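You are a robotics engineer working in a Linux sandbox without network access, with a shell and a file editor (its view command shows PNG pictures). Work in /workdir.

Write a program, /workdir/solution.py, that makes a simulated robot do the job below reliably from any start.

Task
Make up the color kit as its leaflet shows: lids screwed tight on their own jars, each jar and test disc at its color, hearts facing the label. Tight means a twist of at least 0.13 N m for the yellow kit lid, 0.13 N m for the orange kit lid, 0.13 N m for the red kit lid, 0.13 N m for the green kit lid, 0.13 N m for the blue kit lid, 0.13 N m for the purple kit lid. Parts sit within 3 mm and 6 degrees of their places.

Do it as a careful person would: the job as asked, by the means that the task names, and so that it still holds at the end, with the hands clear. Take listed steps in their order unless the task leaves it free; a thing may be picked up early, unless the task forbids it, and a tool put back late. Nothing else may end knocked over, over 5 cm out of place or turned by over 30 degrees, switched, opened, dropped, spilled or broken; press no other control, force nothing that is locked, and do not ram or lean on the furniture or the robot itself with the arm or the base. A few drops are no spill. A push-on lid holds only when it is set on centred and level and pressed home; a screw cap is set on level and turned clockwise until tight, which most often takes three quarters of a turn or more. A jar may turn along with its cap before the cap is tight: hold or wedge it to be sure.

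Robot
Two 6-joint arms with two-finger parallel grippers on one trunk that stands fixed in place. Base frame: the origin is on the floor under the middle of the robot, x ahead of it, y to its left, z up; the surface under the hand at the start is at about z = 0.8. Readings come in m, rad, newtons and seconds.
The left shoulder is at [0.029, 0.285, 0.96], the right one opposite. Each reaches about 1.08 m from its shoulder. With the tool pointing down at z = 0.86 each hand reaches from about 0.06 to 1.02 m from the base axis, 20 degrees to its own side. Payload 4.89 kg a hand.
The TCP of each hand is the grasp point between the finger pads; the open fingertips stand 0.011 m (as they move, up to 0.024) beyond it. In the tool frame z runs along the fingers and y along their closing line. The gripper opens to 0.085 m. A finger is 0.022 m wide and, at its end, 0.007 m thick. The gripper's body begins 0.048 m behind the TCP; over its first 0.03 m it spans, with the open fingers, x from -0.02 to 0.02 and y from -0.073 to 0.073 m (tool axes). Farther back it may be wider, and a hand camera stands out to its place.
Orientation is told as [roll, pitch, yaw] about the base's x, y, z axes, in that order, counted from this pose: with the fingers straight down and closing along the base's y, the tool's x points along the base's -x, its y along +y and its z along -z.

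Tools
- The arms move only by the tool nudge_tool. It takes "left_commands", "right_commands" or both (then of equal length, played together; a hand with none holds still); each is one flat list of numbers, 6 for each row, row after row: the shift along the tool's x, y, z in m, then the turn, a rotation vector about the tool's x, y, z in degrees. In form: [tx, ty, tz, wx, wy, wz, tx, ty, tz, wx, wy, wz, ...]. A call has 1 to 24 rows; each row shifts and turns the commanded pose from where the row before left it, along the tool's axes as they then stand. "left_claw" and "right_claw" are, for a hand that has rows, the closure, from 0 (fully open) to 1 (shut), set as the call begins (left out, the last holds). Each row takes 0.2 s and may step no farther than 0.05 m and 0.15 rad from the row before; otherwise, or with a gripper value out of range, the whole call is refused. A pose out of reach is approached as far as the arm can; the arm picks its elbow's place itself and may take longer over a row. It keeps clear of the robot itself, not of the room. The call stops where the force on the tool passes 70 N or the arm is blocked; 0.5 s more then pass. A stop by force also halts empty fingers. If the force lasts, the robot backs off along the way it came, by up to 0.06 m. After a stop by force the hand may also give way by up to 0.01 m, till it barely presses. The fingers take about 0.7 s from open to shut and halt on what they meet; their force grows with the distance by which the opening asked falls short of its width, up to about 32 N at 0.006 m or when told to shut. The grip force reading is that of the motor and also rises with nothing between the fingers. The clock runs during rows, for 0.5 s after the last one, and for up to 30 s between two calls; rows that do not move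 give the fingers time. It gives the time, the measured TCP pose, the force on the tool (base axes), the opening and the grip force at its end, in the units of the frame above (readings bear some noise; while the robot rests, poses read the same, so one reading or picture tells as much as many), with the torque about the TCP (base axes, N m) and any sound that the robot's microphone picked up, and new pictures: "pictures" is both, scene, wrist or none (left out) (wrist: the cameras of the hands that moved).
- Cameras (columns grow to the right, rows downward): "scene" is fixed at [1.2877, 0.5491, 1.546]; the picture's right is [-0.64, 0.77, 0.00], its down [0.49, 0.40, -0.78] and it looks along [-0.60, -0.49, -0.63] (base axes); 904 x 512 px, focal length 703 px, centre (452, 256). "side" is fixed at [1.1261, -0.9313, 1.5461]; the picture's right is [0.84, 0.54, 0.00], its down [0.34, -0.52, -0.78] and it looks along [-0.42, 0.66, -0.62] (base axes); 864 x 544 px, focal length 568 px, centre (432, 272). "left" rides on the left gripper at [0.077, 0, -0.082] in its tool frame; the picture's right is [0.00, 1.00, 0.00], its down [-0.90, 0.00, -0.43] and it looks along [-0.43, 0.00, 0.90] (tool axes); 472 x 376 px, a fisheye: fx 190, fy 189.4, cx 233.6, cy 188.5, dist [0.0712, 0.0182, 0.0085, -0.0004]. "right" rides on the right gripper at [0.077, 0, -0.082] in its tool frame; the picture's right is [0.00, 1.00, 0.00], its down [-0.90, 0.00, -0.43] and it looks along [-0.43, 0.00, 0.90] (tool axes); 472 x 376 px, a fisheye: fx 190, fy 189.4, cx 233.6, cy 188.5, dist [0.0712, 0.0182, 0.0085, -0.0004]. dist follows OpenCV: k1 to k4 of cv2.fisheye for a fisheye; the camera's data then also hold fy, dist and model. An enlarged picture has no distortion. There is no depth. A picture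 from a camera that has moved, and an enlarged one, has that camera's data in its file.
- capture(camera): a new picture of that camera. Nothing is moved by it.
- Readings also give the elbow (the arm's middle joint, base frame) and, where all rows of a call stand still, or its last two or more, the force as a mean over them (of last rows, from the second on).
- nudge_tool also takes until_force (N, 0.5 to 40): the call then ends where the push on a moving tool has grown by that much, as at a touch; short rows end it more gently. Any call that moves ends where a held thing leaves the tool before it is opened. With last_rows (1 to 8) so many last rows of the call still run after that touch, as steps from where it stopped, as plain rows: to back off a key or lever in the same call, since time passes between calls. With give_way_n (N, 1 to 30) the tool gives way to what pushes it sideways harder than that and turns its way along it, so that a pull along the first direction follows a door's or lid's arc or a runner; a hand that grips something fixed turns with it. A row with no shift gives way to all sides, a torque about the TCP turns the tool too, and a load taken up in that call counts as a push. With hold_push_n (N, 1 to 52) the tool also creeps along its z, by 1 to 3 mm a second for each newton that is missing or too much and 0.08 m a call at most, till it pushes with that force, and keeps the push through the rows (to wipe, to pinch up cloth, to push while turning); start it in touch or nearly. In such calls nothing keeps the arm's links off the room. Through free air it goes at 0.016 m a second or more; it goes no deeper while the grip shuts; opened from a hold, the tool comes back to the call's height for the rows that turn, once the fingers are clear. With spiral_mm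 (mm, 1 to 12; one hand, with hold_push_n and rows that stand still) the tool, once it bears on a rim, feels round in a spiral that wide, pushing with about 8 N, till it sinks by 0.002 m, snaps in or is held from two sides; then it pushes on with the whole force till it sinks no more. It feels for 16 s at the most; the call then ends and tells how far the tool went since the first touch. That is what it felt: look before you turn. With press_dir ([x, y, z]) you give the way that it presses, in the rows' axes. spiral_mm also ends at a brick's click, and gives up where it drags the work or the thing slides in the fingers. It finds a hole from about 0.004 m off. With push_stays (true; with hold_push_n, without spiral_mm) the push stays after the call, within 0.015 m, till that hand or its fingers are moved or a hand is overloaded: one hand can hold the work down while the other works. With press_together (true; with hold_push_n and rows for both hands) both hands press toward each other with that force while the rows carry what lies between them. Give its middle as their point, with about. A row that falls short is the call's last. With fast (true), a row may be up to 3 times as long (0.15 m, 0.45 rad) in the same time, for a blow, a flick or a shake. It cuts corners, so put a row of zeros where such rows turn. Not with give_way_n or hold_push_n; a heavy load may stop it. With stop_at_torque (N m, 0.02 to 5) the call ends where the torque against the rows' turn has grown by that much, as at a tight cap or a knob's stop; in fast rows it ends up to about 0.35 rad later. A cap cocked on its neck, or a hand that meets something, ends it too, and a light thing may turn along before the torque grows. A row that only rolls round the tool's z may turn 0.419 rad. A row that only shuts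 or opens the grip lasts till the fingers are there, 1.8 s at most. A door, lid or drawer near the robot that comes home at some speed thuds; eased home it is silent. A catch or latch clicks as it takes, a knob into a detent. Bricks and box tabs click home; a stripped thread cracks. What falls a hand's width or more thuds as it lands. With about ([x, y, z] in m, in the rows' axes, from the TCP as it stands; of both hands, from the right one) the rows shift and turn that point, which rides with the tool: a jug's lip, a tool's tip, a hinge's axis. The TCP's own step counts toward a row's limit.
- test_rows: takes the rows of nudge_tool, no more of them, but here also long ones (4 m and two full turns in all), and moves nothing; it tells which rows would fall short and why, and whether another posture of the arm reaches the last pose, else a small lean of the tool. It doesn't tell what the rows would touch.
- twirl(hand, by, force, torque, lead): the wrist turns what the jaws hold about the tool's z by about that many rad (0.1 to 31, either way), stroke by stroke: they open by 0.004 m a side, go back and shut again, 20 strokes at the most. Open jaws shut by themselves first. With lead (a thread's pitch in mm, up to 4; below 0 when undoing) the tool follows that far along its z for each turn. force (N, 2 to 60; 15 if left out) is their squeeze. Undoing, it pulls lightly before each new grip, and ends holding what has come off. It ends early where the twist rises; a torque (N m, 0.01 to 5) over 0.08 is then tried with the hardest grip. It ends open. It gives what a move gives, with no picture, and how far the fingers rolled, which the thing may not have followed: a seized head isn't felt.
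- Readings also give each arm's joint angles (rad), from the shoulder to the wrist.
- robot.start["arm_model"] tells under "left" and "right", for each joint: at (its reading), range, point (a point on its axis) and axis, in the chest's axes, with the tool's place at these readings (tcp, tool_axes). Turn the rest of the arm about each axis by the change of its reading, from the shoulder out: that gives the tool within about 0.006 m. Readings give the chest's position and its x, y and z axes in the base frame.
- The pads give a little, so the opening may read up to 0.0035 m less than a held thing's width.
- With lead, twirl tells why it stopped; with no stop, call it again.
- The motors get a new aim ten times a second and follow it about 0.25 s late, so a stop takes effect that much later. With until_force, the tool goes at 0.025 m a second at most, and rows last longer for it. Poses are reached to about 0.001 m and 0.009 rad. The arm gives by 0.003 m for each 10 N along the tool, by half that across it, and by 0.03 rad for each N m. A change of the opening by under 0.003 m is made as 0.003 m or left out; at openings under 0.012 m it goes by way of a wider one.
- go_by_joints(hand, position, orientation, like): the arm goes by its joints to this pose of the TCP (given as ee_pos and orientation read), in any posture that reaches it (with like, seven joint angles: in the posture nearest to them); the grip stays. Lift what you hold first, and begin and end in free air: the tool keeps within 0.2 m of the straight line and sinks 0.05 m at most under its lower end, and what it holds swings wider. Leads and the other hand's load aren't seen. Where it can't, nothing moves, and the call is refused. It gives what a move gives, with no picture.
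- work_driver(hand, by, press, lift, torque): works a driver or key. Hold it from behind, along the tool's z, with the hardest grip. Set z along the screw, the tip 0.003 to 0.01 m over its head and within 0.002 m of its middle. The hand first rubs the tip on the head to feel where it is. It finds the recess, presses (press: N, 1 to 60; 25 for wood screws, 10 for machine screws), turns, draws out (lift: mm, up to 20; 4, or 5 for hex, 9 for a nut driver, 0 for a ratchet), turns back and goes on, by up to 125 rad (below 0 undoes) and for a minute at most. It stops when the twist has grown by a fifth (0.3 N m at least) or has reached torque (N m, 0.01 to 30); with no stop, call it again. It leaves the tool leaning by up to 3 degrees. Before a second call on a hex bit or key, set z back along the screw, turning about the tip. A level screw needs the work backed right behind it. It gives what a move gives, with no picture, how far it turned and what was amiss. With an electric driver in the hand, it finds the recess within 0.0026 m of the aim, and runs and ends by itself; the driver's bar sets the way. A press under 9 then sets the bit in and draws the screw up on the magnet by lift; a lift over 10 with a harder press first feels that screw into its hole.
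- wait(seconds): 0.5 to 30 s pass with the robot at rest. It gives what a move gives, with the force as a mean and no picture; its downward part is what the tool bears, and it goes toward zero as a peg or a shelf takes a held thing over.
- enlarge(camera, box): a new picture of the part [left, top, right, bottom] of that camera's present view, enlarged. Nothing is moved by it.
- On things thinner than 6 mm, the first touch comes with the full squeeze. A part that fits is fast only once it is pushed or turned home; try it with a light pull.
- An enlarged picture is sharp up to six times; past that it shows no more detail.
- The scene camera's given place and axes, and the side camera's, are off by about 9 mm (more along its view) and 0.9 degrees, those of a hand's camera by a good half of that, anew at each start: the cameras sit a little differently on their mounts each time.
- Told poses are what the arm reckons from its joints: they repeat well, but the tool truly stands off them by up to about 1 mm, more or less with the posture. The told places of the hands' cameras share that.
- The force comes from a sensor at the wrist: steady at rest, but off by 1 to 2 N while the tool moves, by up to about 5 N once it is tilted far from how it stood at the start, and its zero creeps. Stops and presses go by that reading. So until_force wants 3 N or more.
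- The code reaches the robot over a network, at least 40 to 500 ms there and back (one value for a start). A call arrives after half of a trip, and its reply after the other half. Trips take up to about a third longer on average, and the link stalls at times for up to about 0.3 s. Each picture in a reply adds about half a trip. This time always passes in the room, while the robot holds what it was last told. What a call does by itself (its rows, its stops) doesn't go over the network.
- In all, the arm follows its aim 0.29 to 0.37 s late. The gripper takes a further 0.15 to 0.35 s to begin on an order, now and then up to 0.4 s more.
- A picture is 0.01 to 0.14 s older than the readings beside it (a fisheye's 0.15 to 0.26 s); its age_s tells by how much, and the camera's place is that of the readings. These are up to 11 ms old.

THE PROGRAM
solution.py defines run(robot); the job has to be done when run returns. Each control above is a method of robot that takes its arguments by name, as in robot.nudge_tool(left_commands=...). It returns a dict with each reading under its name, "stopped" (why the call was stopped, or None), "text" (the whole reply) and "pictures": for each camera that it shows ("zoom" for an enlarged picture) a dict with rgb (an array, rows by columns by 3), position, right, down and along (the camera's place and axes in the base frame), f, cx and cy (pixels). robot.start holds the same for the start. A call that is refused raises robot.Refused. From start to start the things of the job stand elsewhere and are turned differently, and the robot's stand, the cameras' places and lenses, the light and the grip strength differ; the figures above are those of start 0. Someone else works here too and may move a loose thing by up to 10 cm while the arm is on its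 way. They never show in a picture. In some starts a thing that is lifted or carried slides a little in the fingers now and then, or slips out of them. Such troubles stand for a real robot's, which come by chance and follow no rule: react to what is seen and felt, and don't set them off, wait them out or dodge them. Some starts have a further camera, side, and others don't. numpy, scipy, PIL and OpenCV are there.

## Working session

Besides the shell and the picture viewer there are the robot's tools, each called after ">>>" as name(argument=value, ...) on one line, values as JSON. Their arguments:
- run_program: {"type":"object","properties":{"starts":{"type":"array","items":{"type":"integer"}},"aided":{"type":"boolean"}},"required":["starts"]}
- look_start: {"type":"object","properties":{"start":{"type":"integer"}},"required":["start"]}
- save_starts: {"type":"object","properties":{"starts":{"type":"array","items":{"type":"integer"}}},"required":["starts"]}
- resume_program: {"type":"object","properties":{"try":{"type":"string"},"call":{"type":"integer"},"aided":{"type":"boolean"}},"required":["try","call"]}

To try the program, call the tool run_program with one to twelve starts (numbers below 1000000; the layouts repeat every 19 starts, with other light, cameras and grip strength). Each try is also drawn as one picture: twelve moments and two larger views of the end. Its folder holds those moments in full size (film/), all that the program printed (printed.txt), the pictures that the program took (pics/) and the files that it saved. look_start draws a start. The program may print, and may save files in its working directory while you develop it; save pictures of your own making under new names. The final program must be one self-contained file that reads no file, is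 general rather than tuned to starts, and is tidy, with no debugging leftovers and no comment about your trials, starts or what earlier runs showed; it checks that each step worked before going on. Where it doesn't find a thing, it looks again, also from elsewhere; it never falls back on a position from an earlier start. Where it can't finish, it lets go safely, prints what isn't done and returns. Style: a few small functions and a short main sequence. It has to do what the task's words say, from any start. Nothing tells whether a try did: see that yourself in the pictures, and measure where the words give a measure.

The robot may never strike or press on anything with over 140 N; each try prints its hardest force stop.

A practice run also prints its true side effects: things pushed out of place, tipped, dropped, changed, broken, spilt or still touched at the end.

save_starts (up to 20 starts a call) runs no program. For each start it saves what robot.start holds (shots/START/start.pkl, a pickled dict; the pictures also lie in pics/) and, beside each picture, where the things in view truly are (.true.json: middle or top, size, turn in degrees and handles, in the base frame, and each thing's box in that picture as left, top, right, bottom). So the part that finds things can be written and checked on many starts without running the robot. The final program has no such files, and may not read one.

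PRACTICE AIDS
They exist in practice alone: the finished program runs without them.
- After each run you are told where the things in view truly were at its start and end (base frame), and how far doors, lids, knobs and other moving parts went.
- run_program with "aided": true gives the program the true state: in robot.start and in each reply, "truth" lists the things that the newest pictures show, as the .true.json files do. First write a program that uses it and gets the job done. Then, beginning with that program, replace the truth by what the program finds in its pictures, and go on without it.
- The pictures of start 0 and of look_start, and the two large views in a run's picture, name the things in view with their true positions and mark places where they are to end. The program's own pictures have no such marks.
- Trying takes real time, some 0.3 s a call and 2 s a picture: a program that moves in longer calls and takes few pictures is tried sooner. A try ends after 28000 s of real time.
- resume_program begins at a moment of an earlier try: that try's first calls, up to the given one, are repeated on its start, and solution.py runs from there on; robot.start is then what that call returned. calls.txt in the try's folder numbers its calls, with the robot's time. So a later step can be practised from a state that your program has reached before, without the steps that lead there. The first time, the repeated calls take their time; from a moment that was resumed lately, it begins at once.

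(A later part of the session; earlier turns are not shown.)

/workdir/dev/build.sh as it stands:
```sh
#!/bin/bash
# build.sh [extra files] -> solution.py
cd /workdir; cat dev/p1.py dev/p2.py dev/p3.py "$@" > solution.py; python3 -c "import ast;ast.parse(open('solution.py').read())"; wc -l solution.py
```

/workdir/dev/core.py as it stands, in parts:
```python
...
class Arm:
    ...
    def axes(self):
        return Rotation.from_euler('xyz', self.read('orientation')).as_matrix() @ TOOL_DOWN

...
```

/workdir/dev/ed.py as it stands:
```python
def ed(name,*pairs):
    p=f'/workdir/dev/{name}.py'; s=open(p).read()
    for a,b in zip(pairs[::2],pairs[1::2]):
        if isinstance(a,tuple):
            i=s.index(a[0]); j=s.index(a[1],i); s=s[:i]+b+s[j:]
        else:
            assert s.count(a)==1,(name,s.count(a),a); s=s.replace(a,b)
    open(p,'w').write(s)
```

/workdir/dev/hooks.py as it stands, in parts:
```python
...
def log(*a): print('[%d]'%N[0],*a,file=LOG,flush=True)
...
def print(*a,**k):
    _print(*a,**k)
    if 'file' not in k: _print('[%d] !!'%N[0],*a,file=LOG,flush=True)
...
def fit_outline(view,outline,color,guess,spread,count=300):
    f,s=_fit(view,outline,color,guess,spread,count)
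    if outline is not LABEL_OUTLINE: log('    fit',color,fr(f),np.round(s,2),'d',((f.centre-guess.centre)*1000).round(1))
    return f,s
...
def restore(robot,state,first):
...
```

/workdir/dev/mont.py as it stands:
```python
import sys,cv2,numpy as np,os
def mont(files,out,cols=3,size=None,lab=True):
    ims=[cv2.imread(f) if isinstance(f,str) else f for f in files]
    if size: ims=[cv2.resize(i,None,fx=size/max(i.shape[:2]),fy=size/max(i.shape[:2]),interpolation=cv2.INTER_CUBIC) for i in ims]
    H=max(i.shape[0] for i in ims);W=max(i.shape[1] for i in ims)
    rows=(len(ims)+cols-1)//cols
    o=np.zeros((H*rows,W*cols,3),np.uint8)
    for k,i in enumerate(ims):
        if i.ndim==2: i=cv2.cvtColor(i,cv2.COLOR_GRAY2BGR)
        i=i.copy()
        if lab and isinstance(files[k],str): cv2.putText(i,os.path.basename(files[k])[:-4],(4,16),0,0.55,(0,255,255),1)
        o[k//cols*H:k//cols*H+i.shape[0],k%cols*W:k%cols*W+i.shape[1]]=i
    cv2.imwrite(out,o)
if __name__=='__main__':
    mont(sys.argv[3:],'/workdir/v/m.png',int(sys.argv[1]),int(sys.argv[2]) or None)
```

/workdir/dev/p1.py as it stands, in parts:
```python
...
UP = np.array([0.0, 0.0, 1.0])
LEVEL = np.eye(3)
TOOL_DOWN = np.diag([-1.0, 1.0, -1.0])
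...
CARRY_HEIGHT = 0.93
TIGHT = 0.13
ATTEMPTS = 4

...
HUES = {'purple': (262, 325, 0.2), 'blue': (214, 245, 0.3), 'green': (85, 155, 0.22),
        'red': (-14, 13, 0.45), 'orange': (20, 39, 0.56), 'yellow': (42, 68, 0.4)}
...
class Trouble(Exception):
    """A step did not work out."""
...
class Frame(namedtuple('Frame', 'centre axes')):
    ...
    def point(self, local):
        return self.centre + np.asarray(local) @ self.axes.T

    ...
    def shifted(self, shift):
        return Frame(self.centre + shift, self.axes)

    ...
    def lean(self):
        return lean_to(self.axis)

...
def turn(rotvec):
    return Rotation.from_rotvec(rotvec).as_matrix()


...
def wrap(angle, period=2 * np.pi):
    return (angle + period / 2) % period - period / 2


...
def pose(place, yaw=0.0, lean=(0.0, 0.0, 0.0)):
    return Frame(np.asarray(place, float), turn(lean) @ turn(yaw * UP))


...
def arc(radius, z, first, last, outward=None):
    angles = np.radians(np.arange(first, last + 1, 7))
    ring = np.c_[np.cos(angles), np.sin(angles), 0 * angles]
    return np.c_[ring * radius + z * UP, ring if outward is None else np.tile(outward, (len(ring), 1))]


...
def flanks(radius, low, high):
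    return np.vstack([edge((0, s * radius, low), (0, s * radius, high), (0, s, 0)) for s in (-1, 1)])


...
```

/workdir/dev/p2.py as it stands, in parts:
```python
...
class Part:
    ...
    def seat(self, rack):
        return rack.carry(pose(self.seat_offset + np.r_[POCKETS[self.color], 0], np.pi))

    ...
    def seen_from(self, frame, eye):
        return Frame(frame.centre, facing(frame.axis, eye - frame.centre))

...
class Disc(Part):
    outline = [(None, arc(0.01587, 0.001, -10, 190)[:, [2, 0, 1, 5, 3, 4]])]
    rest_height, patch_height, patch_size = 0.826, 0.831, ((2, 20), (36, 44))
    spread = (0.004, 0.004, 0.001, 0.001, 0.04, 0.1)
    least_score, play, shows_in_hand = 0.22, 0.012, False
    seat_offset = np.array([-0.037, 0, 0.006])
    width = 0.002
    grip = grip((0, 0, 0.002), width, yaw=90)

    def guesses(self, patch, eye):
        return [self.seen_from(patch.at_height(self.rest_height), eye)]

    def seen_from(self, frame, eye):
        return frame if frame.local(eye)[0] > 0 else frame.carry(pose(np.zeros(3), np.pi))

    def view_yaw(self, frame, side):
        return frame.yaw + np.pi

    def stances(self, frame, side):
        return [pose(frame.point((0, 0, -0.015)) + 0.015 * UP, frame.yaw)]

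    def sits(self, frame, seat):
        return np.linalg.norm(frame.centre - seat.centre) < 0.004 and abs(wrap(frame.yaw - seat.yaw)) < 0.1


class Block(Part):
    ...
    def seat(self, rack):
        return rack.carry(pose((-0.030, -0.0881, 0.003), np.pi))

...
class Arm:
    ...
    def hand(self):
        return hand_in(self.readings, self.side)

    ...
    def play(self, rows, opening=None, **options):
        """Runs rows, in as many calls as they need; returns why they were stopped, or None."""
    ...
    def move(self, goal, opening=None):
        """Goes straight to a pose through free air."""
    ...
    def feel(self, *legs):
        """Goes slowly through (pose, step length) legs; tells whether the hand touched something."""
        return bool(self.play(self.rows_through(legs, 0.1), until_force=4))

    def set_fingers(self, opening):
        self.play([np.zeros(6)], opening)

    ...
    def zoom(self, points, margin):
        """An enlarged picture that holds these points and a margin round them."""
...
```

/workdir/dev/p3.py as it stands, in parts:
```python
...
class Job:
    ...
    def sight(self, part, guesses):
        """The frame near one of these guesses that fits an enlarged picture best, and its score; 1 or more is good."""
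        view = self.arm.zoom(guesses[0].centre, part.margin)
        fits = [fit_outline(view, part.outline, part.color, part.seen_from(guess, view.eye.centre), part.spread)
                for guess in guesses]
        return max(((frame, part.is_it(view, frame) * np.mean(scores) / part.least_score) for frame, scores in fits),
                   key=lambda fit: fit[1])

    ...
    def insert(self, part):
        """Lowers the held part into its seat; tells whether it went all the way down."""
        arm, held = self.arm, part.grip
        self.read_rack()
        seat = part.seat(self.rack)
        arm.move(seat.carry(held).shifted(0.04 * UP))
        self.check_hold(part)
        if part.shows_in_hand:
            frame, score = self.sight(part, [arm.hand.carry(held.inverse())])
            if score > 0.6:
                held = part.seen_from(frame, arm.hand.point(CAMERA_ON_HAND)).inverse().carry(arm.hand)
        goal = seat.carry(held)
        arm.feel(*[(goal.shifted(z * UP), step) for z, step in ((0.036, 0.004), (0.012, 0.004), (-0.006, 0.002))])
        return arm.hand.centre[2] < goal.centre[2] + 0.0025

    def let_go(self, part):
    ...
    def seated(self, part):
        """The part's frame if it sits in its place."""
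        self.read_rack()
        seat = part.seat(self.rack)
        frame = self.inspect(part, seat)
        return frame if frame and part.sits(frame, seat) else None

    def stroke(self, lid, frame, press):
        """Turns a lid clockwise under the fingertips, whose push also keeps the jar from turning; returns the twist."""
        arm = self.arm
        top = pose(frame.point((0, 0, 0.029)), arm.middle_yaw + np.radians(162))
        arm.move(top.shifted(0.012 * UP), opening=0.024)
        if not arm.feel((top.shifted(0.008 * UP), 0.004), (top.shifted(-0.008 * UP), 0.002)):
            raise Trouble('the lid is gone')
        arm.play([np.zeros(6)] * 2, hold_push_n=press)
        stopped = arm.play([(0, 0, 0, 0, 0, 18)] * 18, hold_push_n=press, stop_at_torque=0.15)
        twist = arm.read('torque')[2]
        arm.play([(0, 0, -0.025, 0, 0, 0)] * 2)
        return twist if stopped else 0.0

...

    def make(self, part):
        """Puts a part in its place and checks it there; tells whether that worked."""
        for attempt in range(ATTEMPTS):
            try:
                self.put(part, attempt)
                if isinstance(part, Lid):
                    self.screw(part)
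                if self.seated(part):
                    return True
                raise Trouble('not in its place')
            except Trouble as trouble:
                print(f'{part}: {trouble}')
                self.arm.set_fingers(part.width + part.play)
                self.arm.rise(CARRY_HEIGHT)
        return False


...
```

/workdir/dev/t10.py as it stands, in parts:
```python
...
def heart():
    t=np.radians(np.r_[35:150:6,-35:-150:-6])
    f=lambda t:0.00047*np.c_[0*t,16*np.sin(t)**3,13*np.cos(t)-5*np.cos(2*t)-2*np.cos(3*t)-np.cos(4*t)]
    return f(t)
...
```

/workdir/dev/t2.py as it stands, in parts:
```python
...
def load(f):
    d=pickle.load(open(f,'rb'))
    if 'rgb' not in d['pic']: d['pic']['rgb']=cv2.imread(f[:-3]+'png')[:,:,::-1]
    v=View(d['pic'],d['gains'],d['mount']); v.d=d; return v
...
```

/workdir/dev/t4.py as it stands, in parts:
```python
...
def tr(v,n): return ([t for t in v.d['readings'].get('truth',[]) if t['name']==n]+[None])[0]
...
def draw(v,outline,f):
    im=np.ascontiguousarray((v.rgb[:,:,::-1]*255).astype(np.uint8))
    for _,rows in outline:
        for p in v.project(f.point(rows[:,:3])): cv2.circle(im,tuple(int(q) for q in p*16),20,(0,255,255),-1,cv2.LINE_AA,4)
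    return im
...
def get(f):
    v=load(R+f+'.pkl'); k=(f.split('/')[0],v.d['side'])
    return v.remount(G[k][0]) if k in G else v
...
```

View /workdir/start0/pics/000_scene.png

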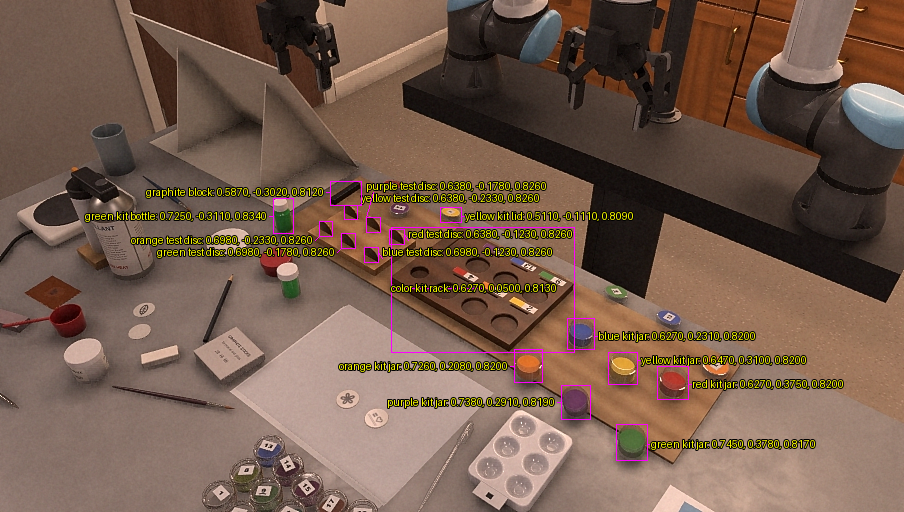

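```bash
cd /workdir; ls runs shots | head -60; cat dev/t4.py; cat dev/t2.py; ls runs/013_start6 | head -30; nproc; free -g
```

```text
runs:
002_start3
003_start0
004_start0
005_start2
006_start2
007_start2
008_start2
009_start2
010_start2
011_start0
011_start10
011_start15
011_start6
012_start0
012_start6
013_start0
013_start6
014_start6
015_start0

shots:
0
1
10
11
12
13
14
15
16
17
18
2
3
4
5
6
7
8
9
from t2 import *
import glob,os
from mont import mont
R='/workdir/runs/'
def tr(v,n): return ([t for t in v.d['readings'].get('truth',[]) if t['name']==n]+[None])[0]
def gauge(files):
    V=[load(f).remount(np.zeros(6)) for f in files]; S=[(v,read_labels(v,spot_rack(v))) for v in V]
    t=tr(V[0],'color kit rack'); yaw=np.radians(t['yaw']+90)
    def e(x): return np.concatenate([label_errors(v.remount(x[2:]),rack_at(x[0],x[1],yaw),m) for v,m in S if m])
    f=least_squares(e,np.r_[t['centre'][:2],np.zeros(6)],x_scale=0.01); return f.x[2:],f.x[:2]-t['centre'][:2]
def draw(v,outline,f):
    im=np.ascontiguousarray((v.rgb[:,:,::-1]*255).astype(np.uint8))
    for _,rows in outline:
        for p in v.project(f.point(rows[:,:3])): cv2.circle(im,tuple(int(q) for q in p*16),20,(0,255,255),-1,cv2.LINE_AA,4)
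    return im
if not os.path.exists('/workdir/v/gauge.pkl'):
    G={}
    for s in(0,6):
        P=sorted(glob.glob(R+f'012_start{s}/p00*.pkl'))
        for side in('right','left'):
            G[f'012_start{s}',side]=gauge([f for f in P if int(f[-8:-4])<=25 and (lambda d:d['side']==side and 'dist' not in d['pic'])(pickle.load(open(f,'rb')))])
    for s,a in((0,'l'),(6,'l'),(6,'r'),(10,'l'),(10,'r')): G[f'011_start{s}',{'l':'left','r':'right'}[a]]=gauge([R+f'011_start{s}/{a}cal{k}.pkl' for k in range(4)])
    pickle.dump(G,open('/workdir/v/gauge.pkl','wb'))
    for k in G: print(k,(G[k][0]*1000).round(1),(G[k][1]*1000).round(1))
G=pickle.load(open('/workdir/v/gauge.pkl','rb'))
def get(f):
    v=load(R+f+'.pkl'); k=(f.split('/')[0],v.d['side'])
    return v.remount(G[k][0]) if k in G else v
def jarset():
    out=[(f'012_start0/p00{n}',c) for n,c in((29,'purple'),(36,'purple'),(41,'purple'),(48,'blue'))]+[(f'012_start6/p00{n}',c) for n,c in((29,'purple'),(32,'purple'),(41,'purple'),(47,'purple'),(89,'blue'))]
    for f in sorted(glob.glob(R+'011_start*/lthing*.pkl')):
        c=f.split('_')[-1][:-4]; v=load(f); t=tr(v,c+' kit jar')
        if t and np.linalg.norm(v.project(np.array(t['centre']))-236)<70: out.append((f[len(R):-4],c))
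    return out
if __name__=='__main__':
    A=(None,arc(0.0158,0.0022,105,255)); C=(None,arc(0.0163,0.014,-42,42))
    B=(None,np.vstack([flanks(0.0158,-0.011,0.001),arc(0.0158,-0.012,-70,70)]))
    ims=[]
    for f,c in jarset():
        v=get(f); t=tr(v,c+' kit jar'); c0=np.array(t['centre']); row=[]
        for O in ([A,B],[A,B,C],[(None,np.vstack([A[1],C[1]])),B]):
            g=Frame(c0+[0.004,-0.004,0.002],facing(UP,v.eye.centre-c0)); fr,s=fit_outline(v,O,c,g,(0.004,0.004,0.0015,0.15,0.15,0.01))
            row.append('%s t%4.1f s%.2f'%(' '.join('%5.1f'%x for x in (fr.centre-c0)*1000),np.degrees(fr.tilt),s))
        print('%-28s %2d'%(f[4:],t['tilt']),' | '.join(row)); ims.append(draw(v,O,fr))
    mont(ims[:20],'/workdir/v/m.png',5,300)
import sys,pickle; sys.path.insert(0,'/workdir/dev')
src=''.join(open(f'/workdir/dev/{n}.py').read() for n in('p1','p2','p3')); exec(src)
np.set_printoptions(suppress=True,linewidth=200)
def load(f):
    d=pickle.load(open(f,'rb'))
    if 'rgb' not in d['pic']: d['pic']['rgb']=cv2.imread(f[:-3]+'png')[:,:,::-1]
    v=View(d['pic'],d['gains'],d['mount']); v.d=d; return v
if __name__=='__main__':
  for f in ('011_start6/lsurvey','011_start6/rsurvey','011_start10/rsurvey','011_start10/lsurvey'):
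    v=load(f'/workdir/runs/{f}.pkl'); r=spot_rack(v); print(f,r.centre)
    for part in [Jar(c) for c in HUES]+[Disc('red'),Disc('green'),Block('graphite'),Bottle('green')]:
        print('  ',part,[((p.centre-r.centre)[:2]*1000).round().astype(int).tolist() for p in candidates(v,r,part)])
calls.txt
film
film.png
log.txt
p0003.pkl
p0003.png
p0005.pkl
p0005.png
p0008.pkl
p0008.png
p0011.pkl
p0011.png
p0013.pkl
p0013.png
p0015.pkl
p0015.png
p0018.pkl
p0018.png
p0021.pkl
p0021.png
p0024.pkl
p0024.png
p0027.pkl
p0027.png
p0029.pkl
p0029.png
p0031.pkl
p0031.png
p0034.pkl
p0034.png
2
               total        used        free      shared  buff/cache   available
Mem:               3           0           3           0           0           3
Swap:              0           0           0
```

```bash
cd /workdir; grep -v "fit \|rack " runs/013_start6/log.txt | cut -c1-190 | sed -n 1,140p
```

```text
[15] mount [ 0.0002 -0.0018  0.0008  0.0089 -0.0027 -0.0102] 0.13 [6, 6, 6, 6, 6]
[31] mount [ 0.0007 -0.0007 -0.0048 -0.0055  0.0112  0.0111] 0.13 [6, 6, 6, 6, 6]
[31] == purple jar clock 45.1 real 74
[35]   sight 2.0 ('true', [625.0, 222.0, 820.0], -163.0, 0)
[38]   sight 2.0 ('true', [625.0, 222.0, 820.0], -163.0, 0)
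[40]     l [4] [624.3, 223.6, 841.2] y-0.2 t1.1 F [-0.4, 0.7, -0.7] Tz 0.0 w 0.0524  
[41]     l [] [624.2, 223.6, 841.3] y-0.2 t1.1 F [-0.6, 0.7, -0.7] Tz 0.0 w 0.0368  
[47]   sight 1.1 ('true', [502.0, -77.0, 867.0], -163.0, 1)
[48]     l [4] [502.8, -76.7, 849.7] y-0.1 t0.7 F [0.4, 1.0, -0.2] Tz 0.01 w 0.0368 row 17 (): F by as much as was asked; th 
[48]   insert True
[49]     l [] [502.8, -76.7, 849.8] y-0.1 t0.7 F [0.6, 1.1, -0.8] Tz 0.02 w 0.0464  
[55]   sight 2.1 ('true', [503.0, -77.0, 828.0], -163.0, 0)
[55]   seated True [-1.4 -0.7  0.1]
[55] == purple lid clock 78.4 real 146
[59]   sight 0.0 
[65]   sight 1.8 
[66]   sight 0.0 
[69]   sight 1.7 
[71]     r [4] [436.2, -280.5, 831.7] y0.3 t0.6 F [0.3, -0.1, 0.0] Tz 0.03 w 0.0532  
[72]     r [] [436.2, -280.5, 831.9] y0.3 t0.6 F [0.2, -0.1, 0.0] Tz 0.02 w 0.038  
[78]   sight 1.3 
[79]     r [4] [500.8, -77.9, 867.8] y-0.7 t0.2 F [0.7, 0.1, 0.2] Tz -0.01 w 0.038 row 15 (): F by as much as was asked; th 
[79]   insert False
[84]   sight 1.3 
[85]     r [4] [500.6, -77.9, 863.2] y-0.1 t0.6 F [1.2, 0.0, 0.8] Tz 0.02 w 0.038 row 16 (): F by as much as was asked; th 
[85]   insert True
[86]     r [] [500.5, -77.9, 863.1] y-0.1 t0.6 F [1.2, 0.1, 0.3] Tz 0.02 w 0.0468  
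[92]   sight 1.6 
[92]   seated True [ 0.6 -1.1 -0. ]
[94]     r [4] [501.0, -75.8, 870.4] y-171.9 t0.2 F [1.0, 0.4, 0.4] Tz 0.02 w 0.0244 row 9 (): F by as much as was asked; the 
[95]     r [25] [501.7, -75.7, 869.8] y-172.4 t0.1 F [-2.0, -0.6, 23.3] Tz 0.01 w 0.0216  
[96]     r [25, 0.15] [500.8, -76.0, 868.0] y-136.1 t0.1 F [-3.5, -2.2, 24.1] Tz 0.04 w 0.022  
[97]     r [] [500.2, -76.1, 907.4] y-136.1 t0.1 F [0.8, -0.2, -0.5] Tz 0.0 w 0.0244 row 2 (): the held thing left the tool;  
[97]   stroke 0.0
[102]   sight 1.6 
[102]   seated True [ 1.  -0.7 -1.9]
[104]     r [4] [501.4, -76.2, 868.6] y-172.2 t0.3 F [0.2, 0.1, 1.9] Tz 0.01 w 0.0244 row 10 (): F by as much as was asked; th 
[105]     r [40] [502.0, -75.9, 867.8] y-172.2 t0.3 F [-4.0, -3.8, 26.9] Tz 0.01 w 0.0224  
[106]     r [40, 0.15] [504.0, -76.7, 867.5] y-19.7 t0.4 F [-0.4, 0.4, 3.7] Tz 0.0 w 0.0196 row 14 (): the torque grew by the amount 
[107]   stroke 0.0
[112]   sight 1.7 
[112]   seated True [ 0.8 -0.9 -3.5]
[114]     r [4] [501.7, -76.1, 867.3] y-171.8 t0.3 F [0.9, -0.2, 1.5] Tz 0.02 w 0.024 row 8 (): F by as much as was asked; the 
[115]     r [40] [502.5, -75.0, 866.1] y-171.8 t0.4 F [-2.0, 0.1, 22.4] Tz 0.02 w 0.0232  
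[116]     r [40, 0.15] [502.6, -75.0, 867.6] y-173.6 t0.5 F [0.4, -0.1, 3.9] Tz -0.04 w 0.02 row 2 (): the torque grew by the amount  
[117]   stroke -0.04
[122]   sight 1.7 
[122]   seated True [ 1.1 -0.5 -2.8]
[124]     r [4] [501.9, -75.5, 867.4] y-172.1 t0.4 F [0.5, 0.0, 1.2] Tz 0.01 w 0.0244 row 9 (): F by as much as was asked; the 
[125]     r [48] [502.3, -75.6, 865.5] y-172.1 t0.5 F [-2.1, -1.4, 25.1] Tz -0.01 w 0.03  
[126]     r [48, 0.15] [502.3, -75.1, 867.6] y-173.8 t0.6 F [0.4, -0.2, 4.3] Tz -0.03 w 0.02 row 2 (): the torque grew by the amount  
[127]   stroke -0.03
[127] !! purple lid: it does not get tight
[128]     r [] [502.1, -75.7, 916.5] y-173.7 t0.6 F [1.1, 0.6, -0.1] Tz 0.0 w 0.0532  
[129] == purple disc clock 193.9 real 405
[133]   sight 1.5 ('true', [538.0, -278.0, 826.0], -90.0, 5)
[134]   sight 1.5 ('true', [538.0, -278.0, 826.0], -90.0, 5)
[137]   sight 1.8 ('true', [538.0, -278.0, 826.0], -90.0, 5)
[139]     r [4] [538.0, -276.8, 852.9] y-90.1 t0.2 F [1.1, -0.4, 0.3] Tz 0.02 w 0.014  
[140]     r [] [537.9, -276.8, 852.9] y-90.1 t0.2 F [1.1, -0.4, 0.3] Tz 0.03 w 0.0016  
[146]     r [4] [465.2, -76.2, 853.8] y-89.9 t0.3 F [0.6, 0.1, 0.6] Tz 0.01 w 0.0016 row 16 (): F by as much as was asked; th 
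[146]   insert True
[147]     r [] [465.2, -76.2, 853.8] y-89.9 t0.3 F [1.1, -0.3, 0.3] Tz -0.01 w 0.0108  
[153]   sight 1.7 ('true', [468.0, -76.0, 827.0], -90.0, 6)
[153]   seated True [-2.7 -0.9 -0.4]
[153] == graphite block clock 228.9 real 480
[157]   sight 1.5 ('true', [487.0, -402.0, 812.0], -87.0, 0)
[158]   sight 0.1 ('true', [487.0, -402.0, 812.0], -87.0, 0)
[161]   sight 1.5 ('true', [487.0, -402.0, 812.0], -87.0, 0)
[163]     r [4] [506.1, -396.3, 837.1] y2.6 t16.5 F [0.4, -0.5, 0.4] Tz 0.01 w 0.0272  
[164]     r [] [506.2, -396.3, 836.7] y2.6 t16.5 F [0.5, -0.5, 0.4] Tz 0.02 w 0.012  
[170]     r [4] [518.6, -133.8, 849.2] y0.1 t16.4 F [0.4, 0.0, -0.4] Tz -0.03 w 0.012 row 16 (): F by as much as was asked; th 
[170]   insert True
[171]     r [] [518.5, -133.9, 849.9] y0.1 t16.4 F [0.6, -0.3, -0.3] Tz 0.0 w 0.0208  
[177]   sight 1.5 ('true', [500.0, -137.0, 824.0], -90.0, 0)
[177]   seated True [-0.2  0.5 -0.5]
[177] == green bottle clock 262.9 real 550
[181]   sight 0.2 ('true', [587.0, -398.0, 834.0], -90.0, 0)
[182]   sight 0.5 ('true', [587.0, -398.0, 834.0], -90.0, 0)
[183]   sight 0.7 ('true', [587.0, -398.0, 834.0], -90.0, 0)
[189]   sight 0.4 ('true', [587.0, -398.0, 834.0], -90.0, 0)
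[190]   sight 0.4 ('true', [587.0, -398.0, 834.0], -90.0, 0)
[194]   sight 0.6 ('true', [587.0, -398.0, 834.0], -90.0, 0)
[195]   sight 0.4 ('true', [587.0, -398.0, 834.0], -90.0, 0)
[200]   sight 1.3 ('true', [587.0, -398.0, 834.0], -90.0, 0)
[203]   sight 1.2 ('true', [587.0, -398.0, 834.0], -90.0, 0)
[205]     r [4] [580.0, -385.7, 849.0] y-55.4 t29.3 F [1.4, 0.5, -0.2] Tz -0.14 w 0.0428  
[206]     r [] [580.2, -385.8, 849.2] y-55.4 t29.3 F [1.4, 0.6, -0.4] Tz -0.16 w 0.028  
[212]   sight 0.7 ('true', [579.0, -136.0, 879.0], -33.0, 1)
[213]     r [4] [563.4, -136.3, 861.7] y-0.2 t29.4 F [1.5, 0.7, -0.2] Tz -0.09 w 0.0276 row 12 (): F by as much as was asked; th 
[213]   insert False
[218]   sight 0.7 ('true', [579.0, -135.0, 879.0], -32.0, 1)
[219]     r [4] [563.5, -136.6, 861.8] y-0.3 t29.4 F [1.8, 0.6, -0.2] Tz -0.1 w 0.0276 row 12 (): F by as much as was asked; th 
[219]   insert False
[224]   sight 0.7 ('true', [579.0, -136.0, 879.0], -32.0, 1)
[225]     r [4] [563.3, -136.2, 861.9] y-0.2 t29.7 F [1.1, 0.6, 0.1] Tz -0.08 w 0.0276 row 13 (): F by as much as was asked; th 
[225]   insert False
[228]     r [4] [580.1, -386.0, 849.3] y-55.4 t29.6 F [1.8, -0.3, 1.6] Tz -0.15 w 0.0276  
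[229]     r [] [580.0, -386.1, 848.3] y-55.6 t29.6 F [1.7, 0.7, -0.2] Tz -0.17 w 0.0364  
[230] !! green bottle: it does not go into its place
[231]     r [] [567.1, -368.2, 887.7] y-55.6 t29.6 F [1.7, 0.1, -0.4] Tz -0.18 w 0.0424  
```

```bash
cd /workdir; cut -c1-170 runs/014_start6/log.txt | grep -v "^\[[0-9]*\]     r" | head -50; python3 - <<'E'
import json,glob
t=json.load(open(glob.glob('/workdir/shots/10/pics/*scene*.true.json')[0]))
for x in (t if isinstance(t,list) else t.get('things',t)): print(x)
E
```

```text
[151] [465.4, -76.1, 853.8] y-89.9 t0.2 [0.7 0.1 0.5]
[153] (0, 0) [0.468, -0.076, 0.827] -90.0 7 [0.529, -0.049, 0.813]
[155]   later [0.468, -0.076, 0.827] -90.0 7 [0.529, -0.049, 0.813]
[158] [465.3, -76.1, 853.9] y-89.9 t0.2 [0.7 0.2 0.5]
[160] (0, 0) [0.466, -0.076, 0.827] -90.0 5 [0.528, -0.049, 0.813]
[162]   later [0.466, -0.076, 0.827] -90.0 5 [0.528, -0.049, 0.813]
[165] [466.2, -76.6, 853.9] y-89.9 t0.2 [0.5 0.4 0.5]
[167] (0, 1.2) [0.466, -0.076, 0.827] -90.0 8 [0.528, -0.049, 0.813]
[169]   later [0.466, -0.076, 0.827] -90.0 8 [0.528, -0.049, 0.813]
[172] [467.6, -75.6, 853.5] y-89.8 t1.9 [ 0.  -2.5  0.8]
[174] (2, 1.2) [0.466, -0.075, 0.827] -90.0 8 [0.529, -0.048, 0.813]
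[176]   later [0.466, -0.075, 0.827] -90.0 9 [0.529, -0.048, 0.813]
[179] [463.4, -76.3, 853.8] y-90.1 t1.8 [ 2.7 -0.2  0.5]
[181] (-2, -1.2) [0.463, -0.075, 0.827] -90.0 9 [0.526, -0.048, 0.813]
[183]   later [0.463, -0.075, 0.827] -90.0 9 [0.526, -0.048, 0.813]
[186] [467.0, -76.3, 853.8] y-89.9 t0.6 [-1.2  1.2  0.3]
[188] (1, 1.2) [0.467, -0.075, 0.827] -90.0 11 [0.529, -0.048, 0.813]
[190]   later [0.468, -0.075, 0.827] -90.0 11 [0.53, -0.048, 0.813]
[193] [464.0, -76.6, 854.0] y-90.0 t0.4 [3.8 0.2 1.4]
[195] (0, -1.2) [0.465, -0.075, 0.827] -90.0 11 [0.527, -0.049, 0.813]
[197]   later [0.465, -0.075, 0.827] -90.0 11 [0.527, -0.049, 0.813]
[200] [464.0, -76.7, 854.6] y-90.0 t0.9 [1.1 0.  0.2]
[202] (-1, -1.2) [0.465, -0.076, 0.827] -90.0 12 [0.527, -0.049, 0.813]
[204]   later [0.465, -0.076, 0.827] -90.0 12 [0.527, -0.049, 0.813]
[207] [465.4, -75.8, 853.7] y-90.0 t0.3 [ 0.7 -0.3  0.7]
[209] (0, 0.4) [0.467, -0.076, 0.827] -91.0 13 [0.53, -0.049, 0.813]
[211]   later [0.467, -0.076, 0.827] -91.0 13 [0.53, -0.049, 0.813]
[214] [464.8, -76.3, 853.7] y-90.0 t0.3 [1.6 0.8 0.3]
[216] (0, -0.4) [0.467, -0.076, 0.827] -89.0 13 [0.528, -0.049, 0.813]
[218]   later [0.467, -0.076, 0.827] -89.0 13 [0.528, -0.049, 0.813]
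{'name': 'color kit rack', 'centre': [0.571, 0.056, 0.813], 'size': [0.232, 0.17, 0.015], 'yaw': -89.0, 'tilt': 0, 'foot_top_z': [0.806, 0.821], 'box': [450, 200, 566, 282]}
{'name': 'yellow kit jar', 'centre': [0.568, 0.309, 0.82], 'size': [0.037, 0.037, 0.028], 'yaw': -89.0, 'tilt': 0, 'foot_top_z': [0.806, 0.834], 'box': [568, 184, 583, 201]}
{'name': 'yellow test disc', 'centre': [0.585, -0.227, 0.826], 'size': [0.032, 0.002, 0.032], 'yaw': -89.0, 'tilt': 3, 'foot_top_z': [0.81, 0.842], 'box': [418, 289, 429, 301]}
{'name': 'orange kit jar', 'centre': [0.679, 0.237, 0.819], 'size': [0.037, 0.037, 0.028], 'yaw': 94.0, 'tilt': 20, 'foot_top_z': [0.799, 0.839], 'box': [582, 217, 600, 234]}
{'name': 'orange test disc', 'centre': [0.645, -0.226, 0.826], 'size': [0.032, 0.002, 0.032], 'yaw': -89.0, 'tilt': 3, 'foot_top_z': [0.81, 0.842], 'box': [437, 304, 448, 316]}
{'name': 'red kit jar', 'centre': [0.564, 0.428, 0.82], 'size': [0.037, 0.037, 0.028], 'yaw': 18.0, 'tilt': 0, 'foot_top_z': [0.806, 0.834], 'box': [596, 165, 610, 181]}
{'name': 'red test disc', 'centre': [0.583, -0.117, 0.826], 'size': [0.032, 0.002, 0.032], 'yaw': -89.0, 'tilt': 3, 'foot_top_z': [0.81, 0.842], 'box': [455, 266, 465, 277]}
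{'name': 'green kit jar', 'centre': [0.635, 0.382, 0.82], 'size': [0.037, 0.037, 0.028], 'yaw': -89.0, 'tilt': 0, 'foot_top_z': [0.806, 0.834], 'box': [606, 184, 621, 200]}
{'name': 'green test disc', 'centre': [0.644, -0.171, 0.826], 'size': [0.032, 0.002, 0.032], 'yaw': -89.0, 'tilt': 3, 'foot_top_z': [0.81, 0.842], 'box': [455, 291, 466, 302]}
{'name': 'blue kit jar', 'centre': [0.569, 0.237, 0.82], 'size': [0.037, 0.037, 0.028], 'yaw': -89.0, 'tilt': 0, 'foot_top_z': [0.806, 0.834], 'box': [550, 196, 565, 213]}
{'name': 'blue test disc', 'centre': [0.643, -0.116, 0.826], 'size': [0.032, 0.002, 0.032], 'yaw': -89.0, 'tilt': 3, 'foot_top_z': [0.81, 0.842], 'box': [473, 279, 483, 290]}
{'name': 'purple kit jar', 'centre': [0.666, 0.302, 0.82], 'size': [0.037, 0.037, 0.028], 'yaw': -4.0, 'tilt': 0, 'foot_top_z': [0.806, 0.834], 'box': [596, 203, 611, 220]}
{'name': 'purple test disc', 'centre': [0.584, -0.172, 0.826], 'size': [0.032, 0.002, 0.032], 'yaw': -89.0, 'tilt': 3, 'foot_top_z': [0.81, 0.842], 'box': [437, 277, 447, 289]}
{'name': 'green kit bottle', 'centre': [0.718, -0.29, 0.814], 'size': [0.028, 0.028, 0.057], 'yaw': 90.0, 'tilt': 90, 'foot_top_z': [0.798, 0.83], 'box': [429, 336, 456, 361]}
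{'name': 'graphite block', 'centre': [0.534, -0.297, 0.812], 'size': [0.012, 0.07, 0.012], 'yaw': -86.0, 'tilt': 0, 'foot_top_z': [0.806, 0.818], 'box': [373, 292, 398, 314]}
{'name': 'yellow kit lid', 'centre': [0.507, -0.115, 0.811], 'size': [0.038, 0.038, 0.01], 'yaw': -112.0, 'tilt': 0, 'foot_top_z': [0.806, 0.816], 'box': [430, 252, 446, 265]}
```

```bash
cd /workdir; cat dev/t9.py; cat dev/t10.py; cd dev; python3 mont.py 4 330 ../runs/013_start6/p0137.png ../runs/013_start6/p0153.png ../runs/014_start6/p0160.png ../runs/014_start6/p0218.png
```

```text
from t4 import *
ims=[]
for f,c in (('011_start6/disc_purple','purple'),('011_start6/disc_yellow','yellow'),('011_start10/disc_blue','blue'),('012_start0/p0077','purple'),('013_start0/p0140','purple'),('013_start6/p0153','purple')):
    v=get(f); t=tr(v,c+' test disc'); p=Disc(c); fr,s=fit_outline(v,p.outline,c,pose(t['centre'],np.radians(t['yaw']-90)),p.spread)
    g=level_grid(np.zeros(3),(0.018,0.018),0.0001); pts=fr.point(np.dstack([0*g[...,0]+0.001,g[...,1],-g[...,0]]))
    im=np.ascontiguousarray((np.clip(v.sample(pts)*1.3,0,1)[...,::-1]*255).astype(np.uint8)); cv2.line(im,(180,0),(180,360),(255,255,255),1); cv2.putText(im,'%s t%s'%(v.d['readings']['clock'],t['tilt']),(5,350),0,0.7,(255,255,255),2); ims.append(im)
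ims+=[cv2.imread(R+f'014_start6/p0{n}.png') for n in (153,160,174,181,211,218)]
mont(ims,'/workdir/v/m.png',6,260)
from t4 import *
acc=[]
for s in (6,10):
  for c in HUES:
    v=get(f'011_start{s}/disc_{c}'); t=tr(v,c+' test disc'); p=Disc(c); fr,sc=fit_outline(v,p.outline,c,pose(t['centre'],np.radians(t['yaw']-90)),p.spread)
    g=level_grid(np.zeros(3),(0.018,0.018),0.00005); im=v.sample(fr.point(np.dstack([0*g[...,0]+0.001,g[...,1],-g[...,0]]))).sum(-1); acc.append(im/np.median(im[200:400,200:520]))
a=np.mean(acc,0); a=(a+np.roll(a[:,::-1],1,1))/2
im=cv2.cvtColor((np.clip(a*0.8,0,1)*255).astype(np.uint8),cv2.COLOR_GRAY2BGR)
for k in range(-16,17,2):
    for m in range(-16,17,2): cv2.circle(im,(360+20*k,360-20*m),2 if k and m else 3,(0,0,255),-1)
def heart():
    t=np.radians(np.r_[35:150:6,-35:-150:-6])
    f=lambda t:0.00047*np.c_[0*t,16*np.sin(t)**3,13*np.cos(t)-5*np.cos(2*t)-2*np.cos(3*t)-np.cos(4*t)]
    return f(t)
for p in heart(): cv2.circle(im,(int(360+p[1]*2e4),int(360-p[2]*2e4)),3,(0,255,0),-1)
cv2.imwrite('/workdir/v/m.png',im[100:620,60:660])
for z in (4,3,2,1,0,-1,-2,-3,-4,-5,-6):
    row=a[360-20*z,360:560]; k=row.argmin(); d=np.where(row<(row.min()+np.median(row))/2)[0]; print(z,k/20,d.min()/20,d.max()/20)
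for y in (1,2,3,4,5,6):
    col=a[200:360,360+20*y][::-1]; d=np.where(col<(col.min()+np.median(col))/2)[0]; print('y',y,d.min()/20,d.max()/20)
```

View /workdir/v/m.png

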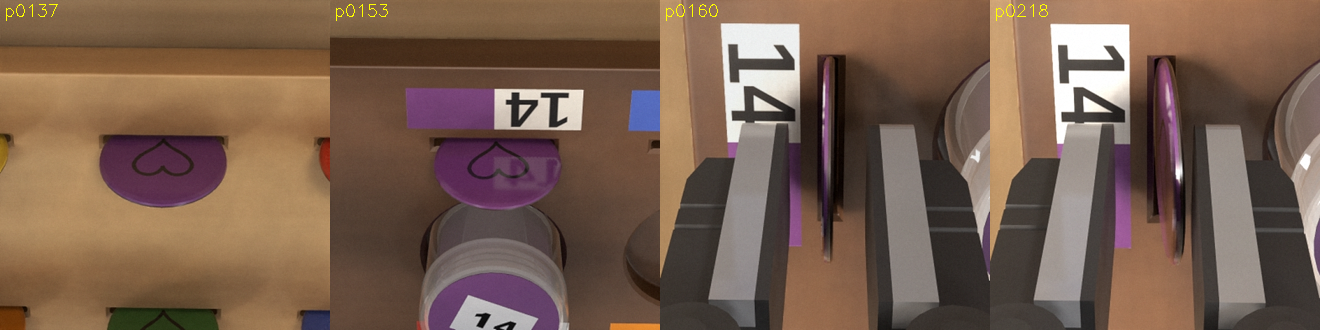

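```bash
cd /workdir/dev; python3 - <<'E'
from ed import ed
ed('p1','''LABEL_OUTLINE =''','''def heart():
    """Both borders of the line that is printed on a disc, with the line as their outside."""
    t = np.radians(np.r_[24:146:5, -24:-146:-5])
    line = 0.000445 * np.c_[0 * t, 16 * np.sin(t) ** 3,
                            13 * np.cos(t) - 5 * np.cos(2 * t) - 2 * np.cos(3 * t) - np.cos(4 * t)]
    across = np.vstack([np.cross(np.gradient(half, axis=0), LEVEL[0]) for half in np.split(line, 2)])
    across /= np.linalg.norm(across, axis=1, keepdims=True)
    return np.vstack([np.c_[line + (0.001, 0, -0.00085) - 0.0005 * s * across, s * across] for s in (-1, 1)])


LABEL_OUTLINE =''')
ed('p2',"[:, [2, 0, 1, 5, 3, 4]])]","[:, [2, 0, 1, 5, 3, 4]]), (None, heart())]",
"spread = (0.004, 0.004, 0.001, 0.001, 0.04, 0.1)","spread = (0.004, 0.004, 0.001, 0.04, 0.04, 0.1)",
"flanks(0.0136, -0.022, 0.004), arc(0.0125, -0.0283","flanks(0.0139, -0.022, 0.004), arc(0.0135, -0.0283",
"arc(0.0119, 0.0155, -49","arc(0.0122, 0.016, -49","arc(0.0112, 0.0283, 110","arc(0.0114, 0.0283, 110")
E
cat > t11.py <<'E'
from t4 import *
ims=[]
S=[(f'011_start{s}/disc_{c}',c) for s in(6,10) for c in HUES]+[('012_start0/p0077','purple'),('013_start0/p0140','purple'),('013_start6/p0153','purple'),('013_start6/p0137','purple'),('013_start6/p0133','purple')]
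for f,c in S:
    v=get(f); t=tr(v,c+' test disc'); p=Disc(c); row=[]
    for d in ((0.002,-0.002,0),(-0.002,0.001,0)):
        fr,s=fit_outline(v,p.outline,c,pose(np.add(t['centre'],d),np.radians(t['yaw']-90)),p.spread)
        l=np.degrees(fr.lean@turn(fr.yaw*UP))
        row.append('%s roll %4.1f lean %4.1f yaw %5.1f s %s'%(' '.join('%4.1f'%x for x in (fr.centre-t['centre'])*1000),l[0],l[1],np.degrees(wrap(fr.yaw))%360-270-t['yaw'],np.round(s,2)))
    print('%-22s %2d'%(f[4:],t['tilt']),' | '.join(row)); ims.append(draw(v,p.outline,fr))
mont(ims[:18],'/workdir/v/m.png',6,260)
E
python3 t11.py
```

```text
start6/disc_purple      3 -0.2  1.1  0.6 roll  0.9 lean -3.4 yaw  -0.1 s [0.38 0.49] | -0.2  1.1  0.6 roll  0.9 lean -3.4 yaw  -0.1 s [0.38 0.48]
start6/disc_blue        3  0.1  0.5  0.2 roll  0.4 lean -3.1 yaw  -0.4 s [0.48 0.58] |  0.1  0.5  0.3 roll  0.4 lean -3.0 yaw  -0.4 s [0.48 0.58]
start6/disc_green       3  0.2  1.1  0.3 roll -0.1 lean -3.5 yaw  -0.1 s [0.38 0.52] |  0.2  1.1  0.3 roll -0.1 lean -3.5 yaw  -0.1 s [0.38 0.52]
start6/disc_red         3  0.2  0.6  0.5 roll -0.1 lean -3.2 yaw  -0.3 s [0.54 0.63] |  0.2  0.6  0.6 roll  0.0 lean -3.2 yaw  -0.3 s [0.54 0.62]
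start6/disc_orange      3  0.6  0.9  0.4 roll  0.1 lean -1.7 yaw   0.1 s [0.41 0.62] |  0.6  0.9  0.5 roll  0.0 lean -1.7 yaw   0.1 s [0.42 0.61]
start6/disc_yellow      3  0.8  0.8 -0.3 roll -0.4 lean -1.9 yaw   0.1 s [0.38 0.62] |  0.8  0.8 -0.2 roll -0.4 lean -1.8 yaw   0.1 s [0.38 0.62]
start10/disc_purple     3  0.9 -0.0  0.9 roll  0.3 lean -3.6 yaw  -0.2 s [0.39 0.47] |  0.9 -0.0  0.9 roll  0.3 lean -3.6 yaw  -0.2 s [0.39 0.47]
start10/disc_blue       3  1.4 -0.7  0.6 roll  0.5 lean -3.6 yaw  -0.4 s [0.45 0.56] |  1.4 -0.7  0.6 roll  0.5 lean -3.6 yaw  -0.5 s [0.46 0.55]
start10/disc_green      3  1.2 -0.6  0.3 roll  0.9 lean -3.8 yaw  -0.2 s [0.39 0.5 ] |  1.2 -0.6  0.4 roll  0.9 lean -3.7 yaw  -0.3 s [0.39 0.5 ]
start10/disc_red        3  1.7 -0.4  0.4 roll  0.7 lean -3.8 yaw  -0.2 s [0.56 0.59] |  1.7 -0.4  0.4 roll  0.7 lean -3.8 yaw  -0.2 s [0.56 0.59]
start10/disc_orange     3  0.9 -0.5  0.1 roll -0.1 lean -1.9 yaw  -0.1 s [0.47 0.63] |  0.9 -0.5  0.1 roll -0.1 lean -1.9 yaw  -0.1 s [0.47 0.62]
start10/disc_yellow     3  1.2 -0.3 -0.2 roll -0.1 lean -2.3 yaw  -0.1 s [0.32 0.41] |  1.1 -0.3 -0.2 roll -0.1 lean -2.3 yaw  -0.1 s [0.32 0.41]
start0/p0077            3  1.6  0.4  0.7 roll  0.4 lean -2.8 yaw  -0.0 s [0.39 0.55] |  1.6  0.4  0.7 roll  0.4 lean -2.8 yaw  -0.0 s [0.39 0.55]
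start0/p0140            5  1.8  0.5  0.4 roll  0.6 lean -4.7 yaw  -0.1 s [0.41 0.58] |  1.7  0.5  0.4 roll  0.6 lean -4.7 yaw  -0.1 s [0.41 0.58]
start6/p0153            6  0.5  0.9 -0.7 roll  2.9 lean -3.2 yaw   0.7 s [0.35 0.47] |  0.5  0.9 -0.7 roll  2.9 lean -3.2 yaw   0.7 s [0.35 0.47]
start6/p0137            5  0.9  1.4 -0.3 roll -0.3 lean -4.1 yaw  -0.0 s [0.38 0.55] |  0.9  1.4 -0.3 roll -0.4 lean -4.0 yaw  -0.0 s [0.39 0.55]
start6/p0133            5  0.1  1.8 -0.3 roll -0.5 lean -5.4 yaw  -0.4 s [0.34 0.53] |  0.0  1.8 -0.2 roll -0.4 lean -5.3 yaw  -0.4 s [0.34 0.53]
```

```bash
cd /workdir/dev; python3 - <<'E'
from ed import ed
ed('p1',"TIGHT = 0.13\n","TIGHTENING_TWIST = 0.18\n")
ed('p2',"least_score, play, shows_in_hand = 0.22, 0.012, False","least_score, play, shows_in_hand = 0.28, 0.012, False",
'''    def set_fingers(self, opening):''','''    def feel_in(self):
        """Feels round on a rim until the held part sinks, then eases the push."""
        down = self.hand.axes[2] @ -TOOL_DOWN
        self.play([np.zeros(6)] * 2, hold_push_n=8, spiral_mm=3, press_dir=down.tolist())
        self.play([np.r_[-0.002 * down, 0, 0, 0]])

    def set_fingers(self, opening):''')
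ed('p3','''        fits = [fit_outline(view, part.outline, part.color, part.seen_from(guess, view.eye.centre), part.spread)
                for guess in guesses]
''','''        fits = [fit_outline(view, part.outline, part.color, part.seen_from(guess, view.eye.centre), spread)
                for guess in guesses for spread in (part.spread, np.multiply(part.spread, (1, 1, 1, 0.1, 0.1, 1)))]
''',
'''        return arm.hand.centre[2] < goal.centre[2] + 0.0025
''','''        if arm.hand.centre[2] > goal.centre[2] + 0.002:
            arm.feel_in()
        return arm.hand.centre[2] < goal.centre[2] + 0.0025
''',
('''    def stroke(''','''    def make('''),'''    def stroke(self, frame, press):
        """Turns a lid clockwise under the fingertips, whose push also holds the jar; tells whether it is tight."""
        arm = self.arm
        top = pose(frame.point((0, 0, 0.029)), arm.middle_yaw + np.radians(162))
        arm.move(top.shifted(0.012 * UP), opening=0.024)
        if not arm.feel((top.shifted(0.008 * UP), 0.004), (top.shifted(-0.008 * UP), 0.002)):
            raise Trouble('the lid is gone')
        arm.play([np.zeros(6)] * 6, hold_push_n=press)
        stopped = arm.play([(0, 0, 0, 0, 0, 18)] * 18, hold_push_n=press, stop_at_torque=TIGHTENING_TWIST)
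        arm.play([(0, 0, -0.025, 0, 0, 0)] * 2)
        return 'torque' in (stopped or '')

    def screw(self, lid):
        for press in 25, 40, 40, 40:
            frame = self.seated(lid)
            if not frame:
                raise Trouble('not on its jar')
            if self.stroke(frame, press) and frame.centre[2] < lid.seat(self.rack).centre[2]:
                return
        raise Trouble('it does not get tight')

''')
E
cat > x3.py <<'E'
S={0: {'part': 'purple lid', 'rack': [0.6272990077667936, 0.050176514470725984, 0.0006998772228009989], 'arm': 'left', 'arms': {'left': [[1.0017187595367432, 1.000617265701294, 0.9980571866035461], [-0.00037368711259349593, 0.0016346955222685702, -0.008187030806667803, -0.0020586687004321928, 0.009481296069313788, 0.011322612822754942]], 'right': [[0.979496419429779, 1.0051900148391724, 1.0160466432571411], [0.0020279275933378213, 0.002141514900244424, -0.0025876279589659074, -0.013726702896236953, -0.007158411516038651, 0.0008352791548503886]]}}}
def run(robot):
    job=restore(robot,S[0],108); arm=job.arm=job.arms['right']; home=arm.hand
    def see(tag):
        arm.zoom(home.centre-0.03*UP,0.05); log(tag,'jar',LAST['purple kit jar']['yaw'],'lid',LAST.get('purple kit lid',{}).get('yaw'),LAST.get('purple kit lid',{}).get('centre'))
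    see('start')
    for sg,deg,th in ((-1,3,0.10),(-1,3,0.13),(1,18,0.18),(1,6,0.18),(1,6,0.22),(1,6,0.26),(-1,3,0.13),(-1,3,0.16),(-1,3,0.2),(-1,3,0.24)):
        arm.play([(0,0,-0.015,0,0,0)]*2); top=pose(home.centre,arm.middle_yaw+1.0); arm.move(top.shifted(0.012*UP),opening=0.024)
        arm.feel((top.shifted(0.008*UP),0.004),(top.shifted(-0.008*UP),0.002))
        arm.play([np.zeros(6)]*6,hold_push_n=40)
        arm.play([(0,0,0,0,0,sg*deg)]*10,hold_push_n=40,stop_at_torque=th)
        see(str((sg,deg,th)))
    arm.play([(0,0,-0.015,0,0,0)]*3)
E
./build.sh dev/hooks.py dev/x3.py
```

```text
923 solution.py
```

>>> resume_program(try="013_start0", call=108, aided=true)

```text
start 0: the program ran to its end; ended at 331 s after 64 calls; force stops 0; side effects: none; picture: runs/016_start0/film.png
truly, at the start (base frame, m): color kit rack middle [0.627, 0.05, 0.813], turned -90.0 degrees; yellow kit jar middle [0.647, 0.31, 0.82], turned 30.0 degrees; yellow test disc middle [0.638, -0.233, 0.826], turned -90.0 degrees; orange kit jar middle [0.726, 0.208, 0.82], turned 29.0 degrees; orange test disc middle [0.698, -0.233, 0.826], turned -90.0 degrees; red kit jar middle [0.627, 0.375, 0.82], turned -90.0 degrees; red test disc middle [0.638, -0.123, 0.826], turned -90.0 degrees; green kit jar middle [0.745, 0.378, 0.817], turned -7.0 degrees; green test disc middle [0.698, -0.178, 0.826], turned -90.0 degrees; blue kit jar middle [0.627, 0.231, 0.82], turned -90.0 degrees; blue test disc middle [0.698, -0.123, 0.826], turned -90.0 degrees; purple kit jar middle [0.738, 0.291, 0.819], turned -59.0 degrees; purple test disc middle [0.638, -0.178, 0.826], turned -90.0 degrees; green kit bottle middle [0.725, -0.311, 0.834], turned -45.0 degrees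; graphite block middle [0.587, -0.302, 0.812], turned -87.0 degrees; yellow kit lid middle [0.511, -0.111, 0.809], turned 4.0 degrees
truly, at the end (base frame, m): color kit rack middle [0.632, 0.054, 0.813], turned -90.0 degrees; yellow kit jar middle [0.648, 0.311, 0.82], turned 30.0 degrees; yellow test disc middle [0.64, -0.232, 0.826], turned -90.0 degrees; orange kit jar middle [0.727, 0.209, 0.82], turned 30.0 degrees; orange test disc middle [0.7, -0.232, 0.826], turned -90.0 degrees; red kit jar middle [0.628, 0.376, 0.82], turned -90.0 degrees; red test disc middle [0.64, -0.122, 0.826], turned -90.0 degrees; green kit jar middle [0.747, 0.379, 0.817], turned -8.0 degrees; green test disc middle [0.7, -0.177, 0.826], turned -90.0 degrees; blue kit jar middle [0.628, 0.232, 0.82], turned -90.0 degrees; blue test disc middle [0.7, -0.122, 0.826], turned -90.0 degrees; purple kit jar middle [0.608, 0.026, 0.828], turned -68.0 degrees; purple test disc middle [0.64, -0.177, 0.826], turned -90.0 degrees; green kit bottle middle [0.726, -0.31, 0.834], turned -45.0 degrees; graphite block middle [0.588, -0.301, 0.812], turned -87.0 degrees; yellow kit lid middle [0.512, -0.11, 0.809], turned 5.0 degrees
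```

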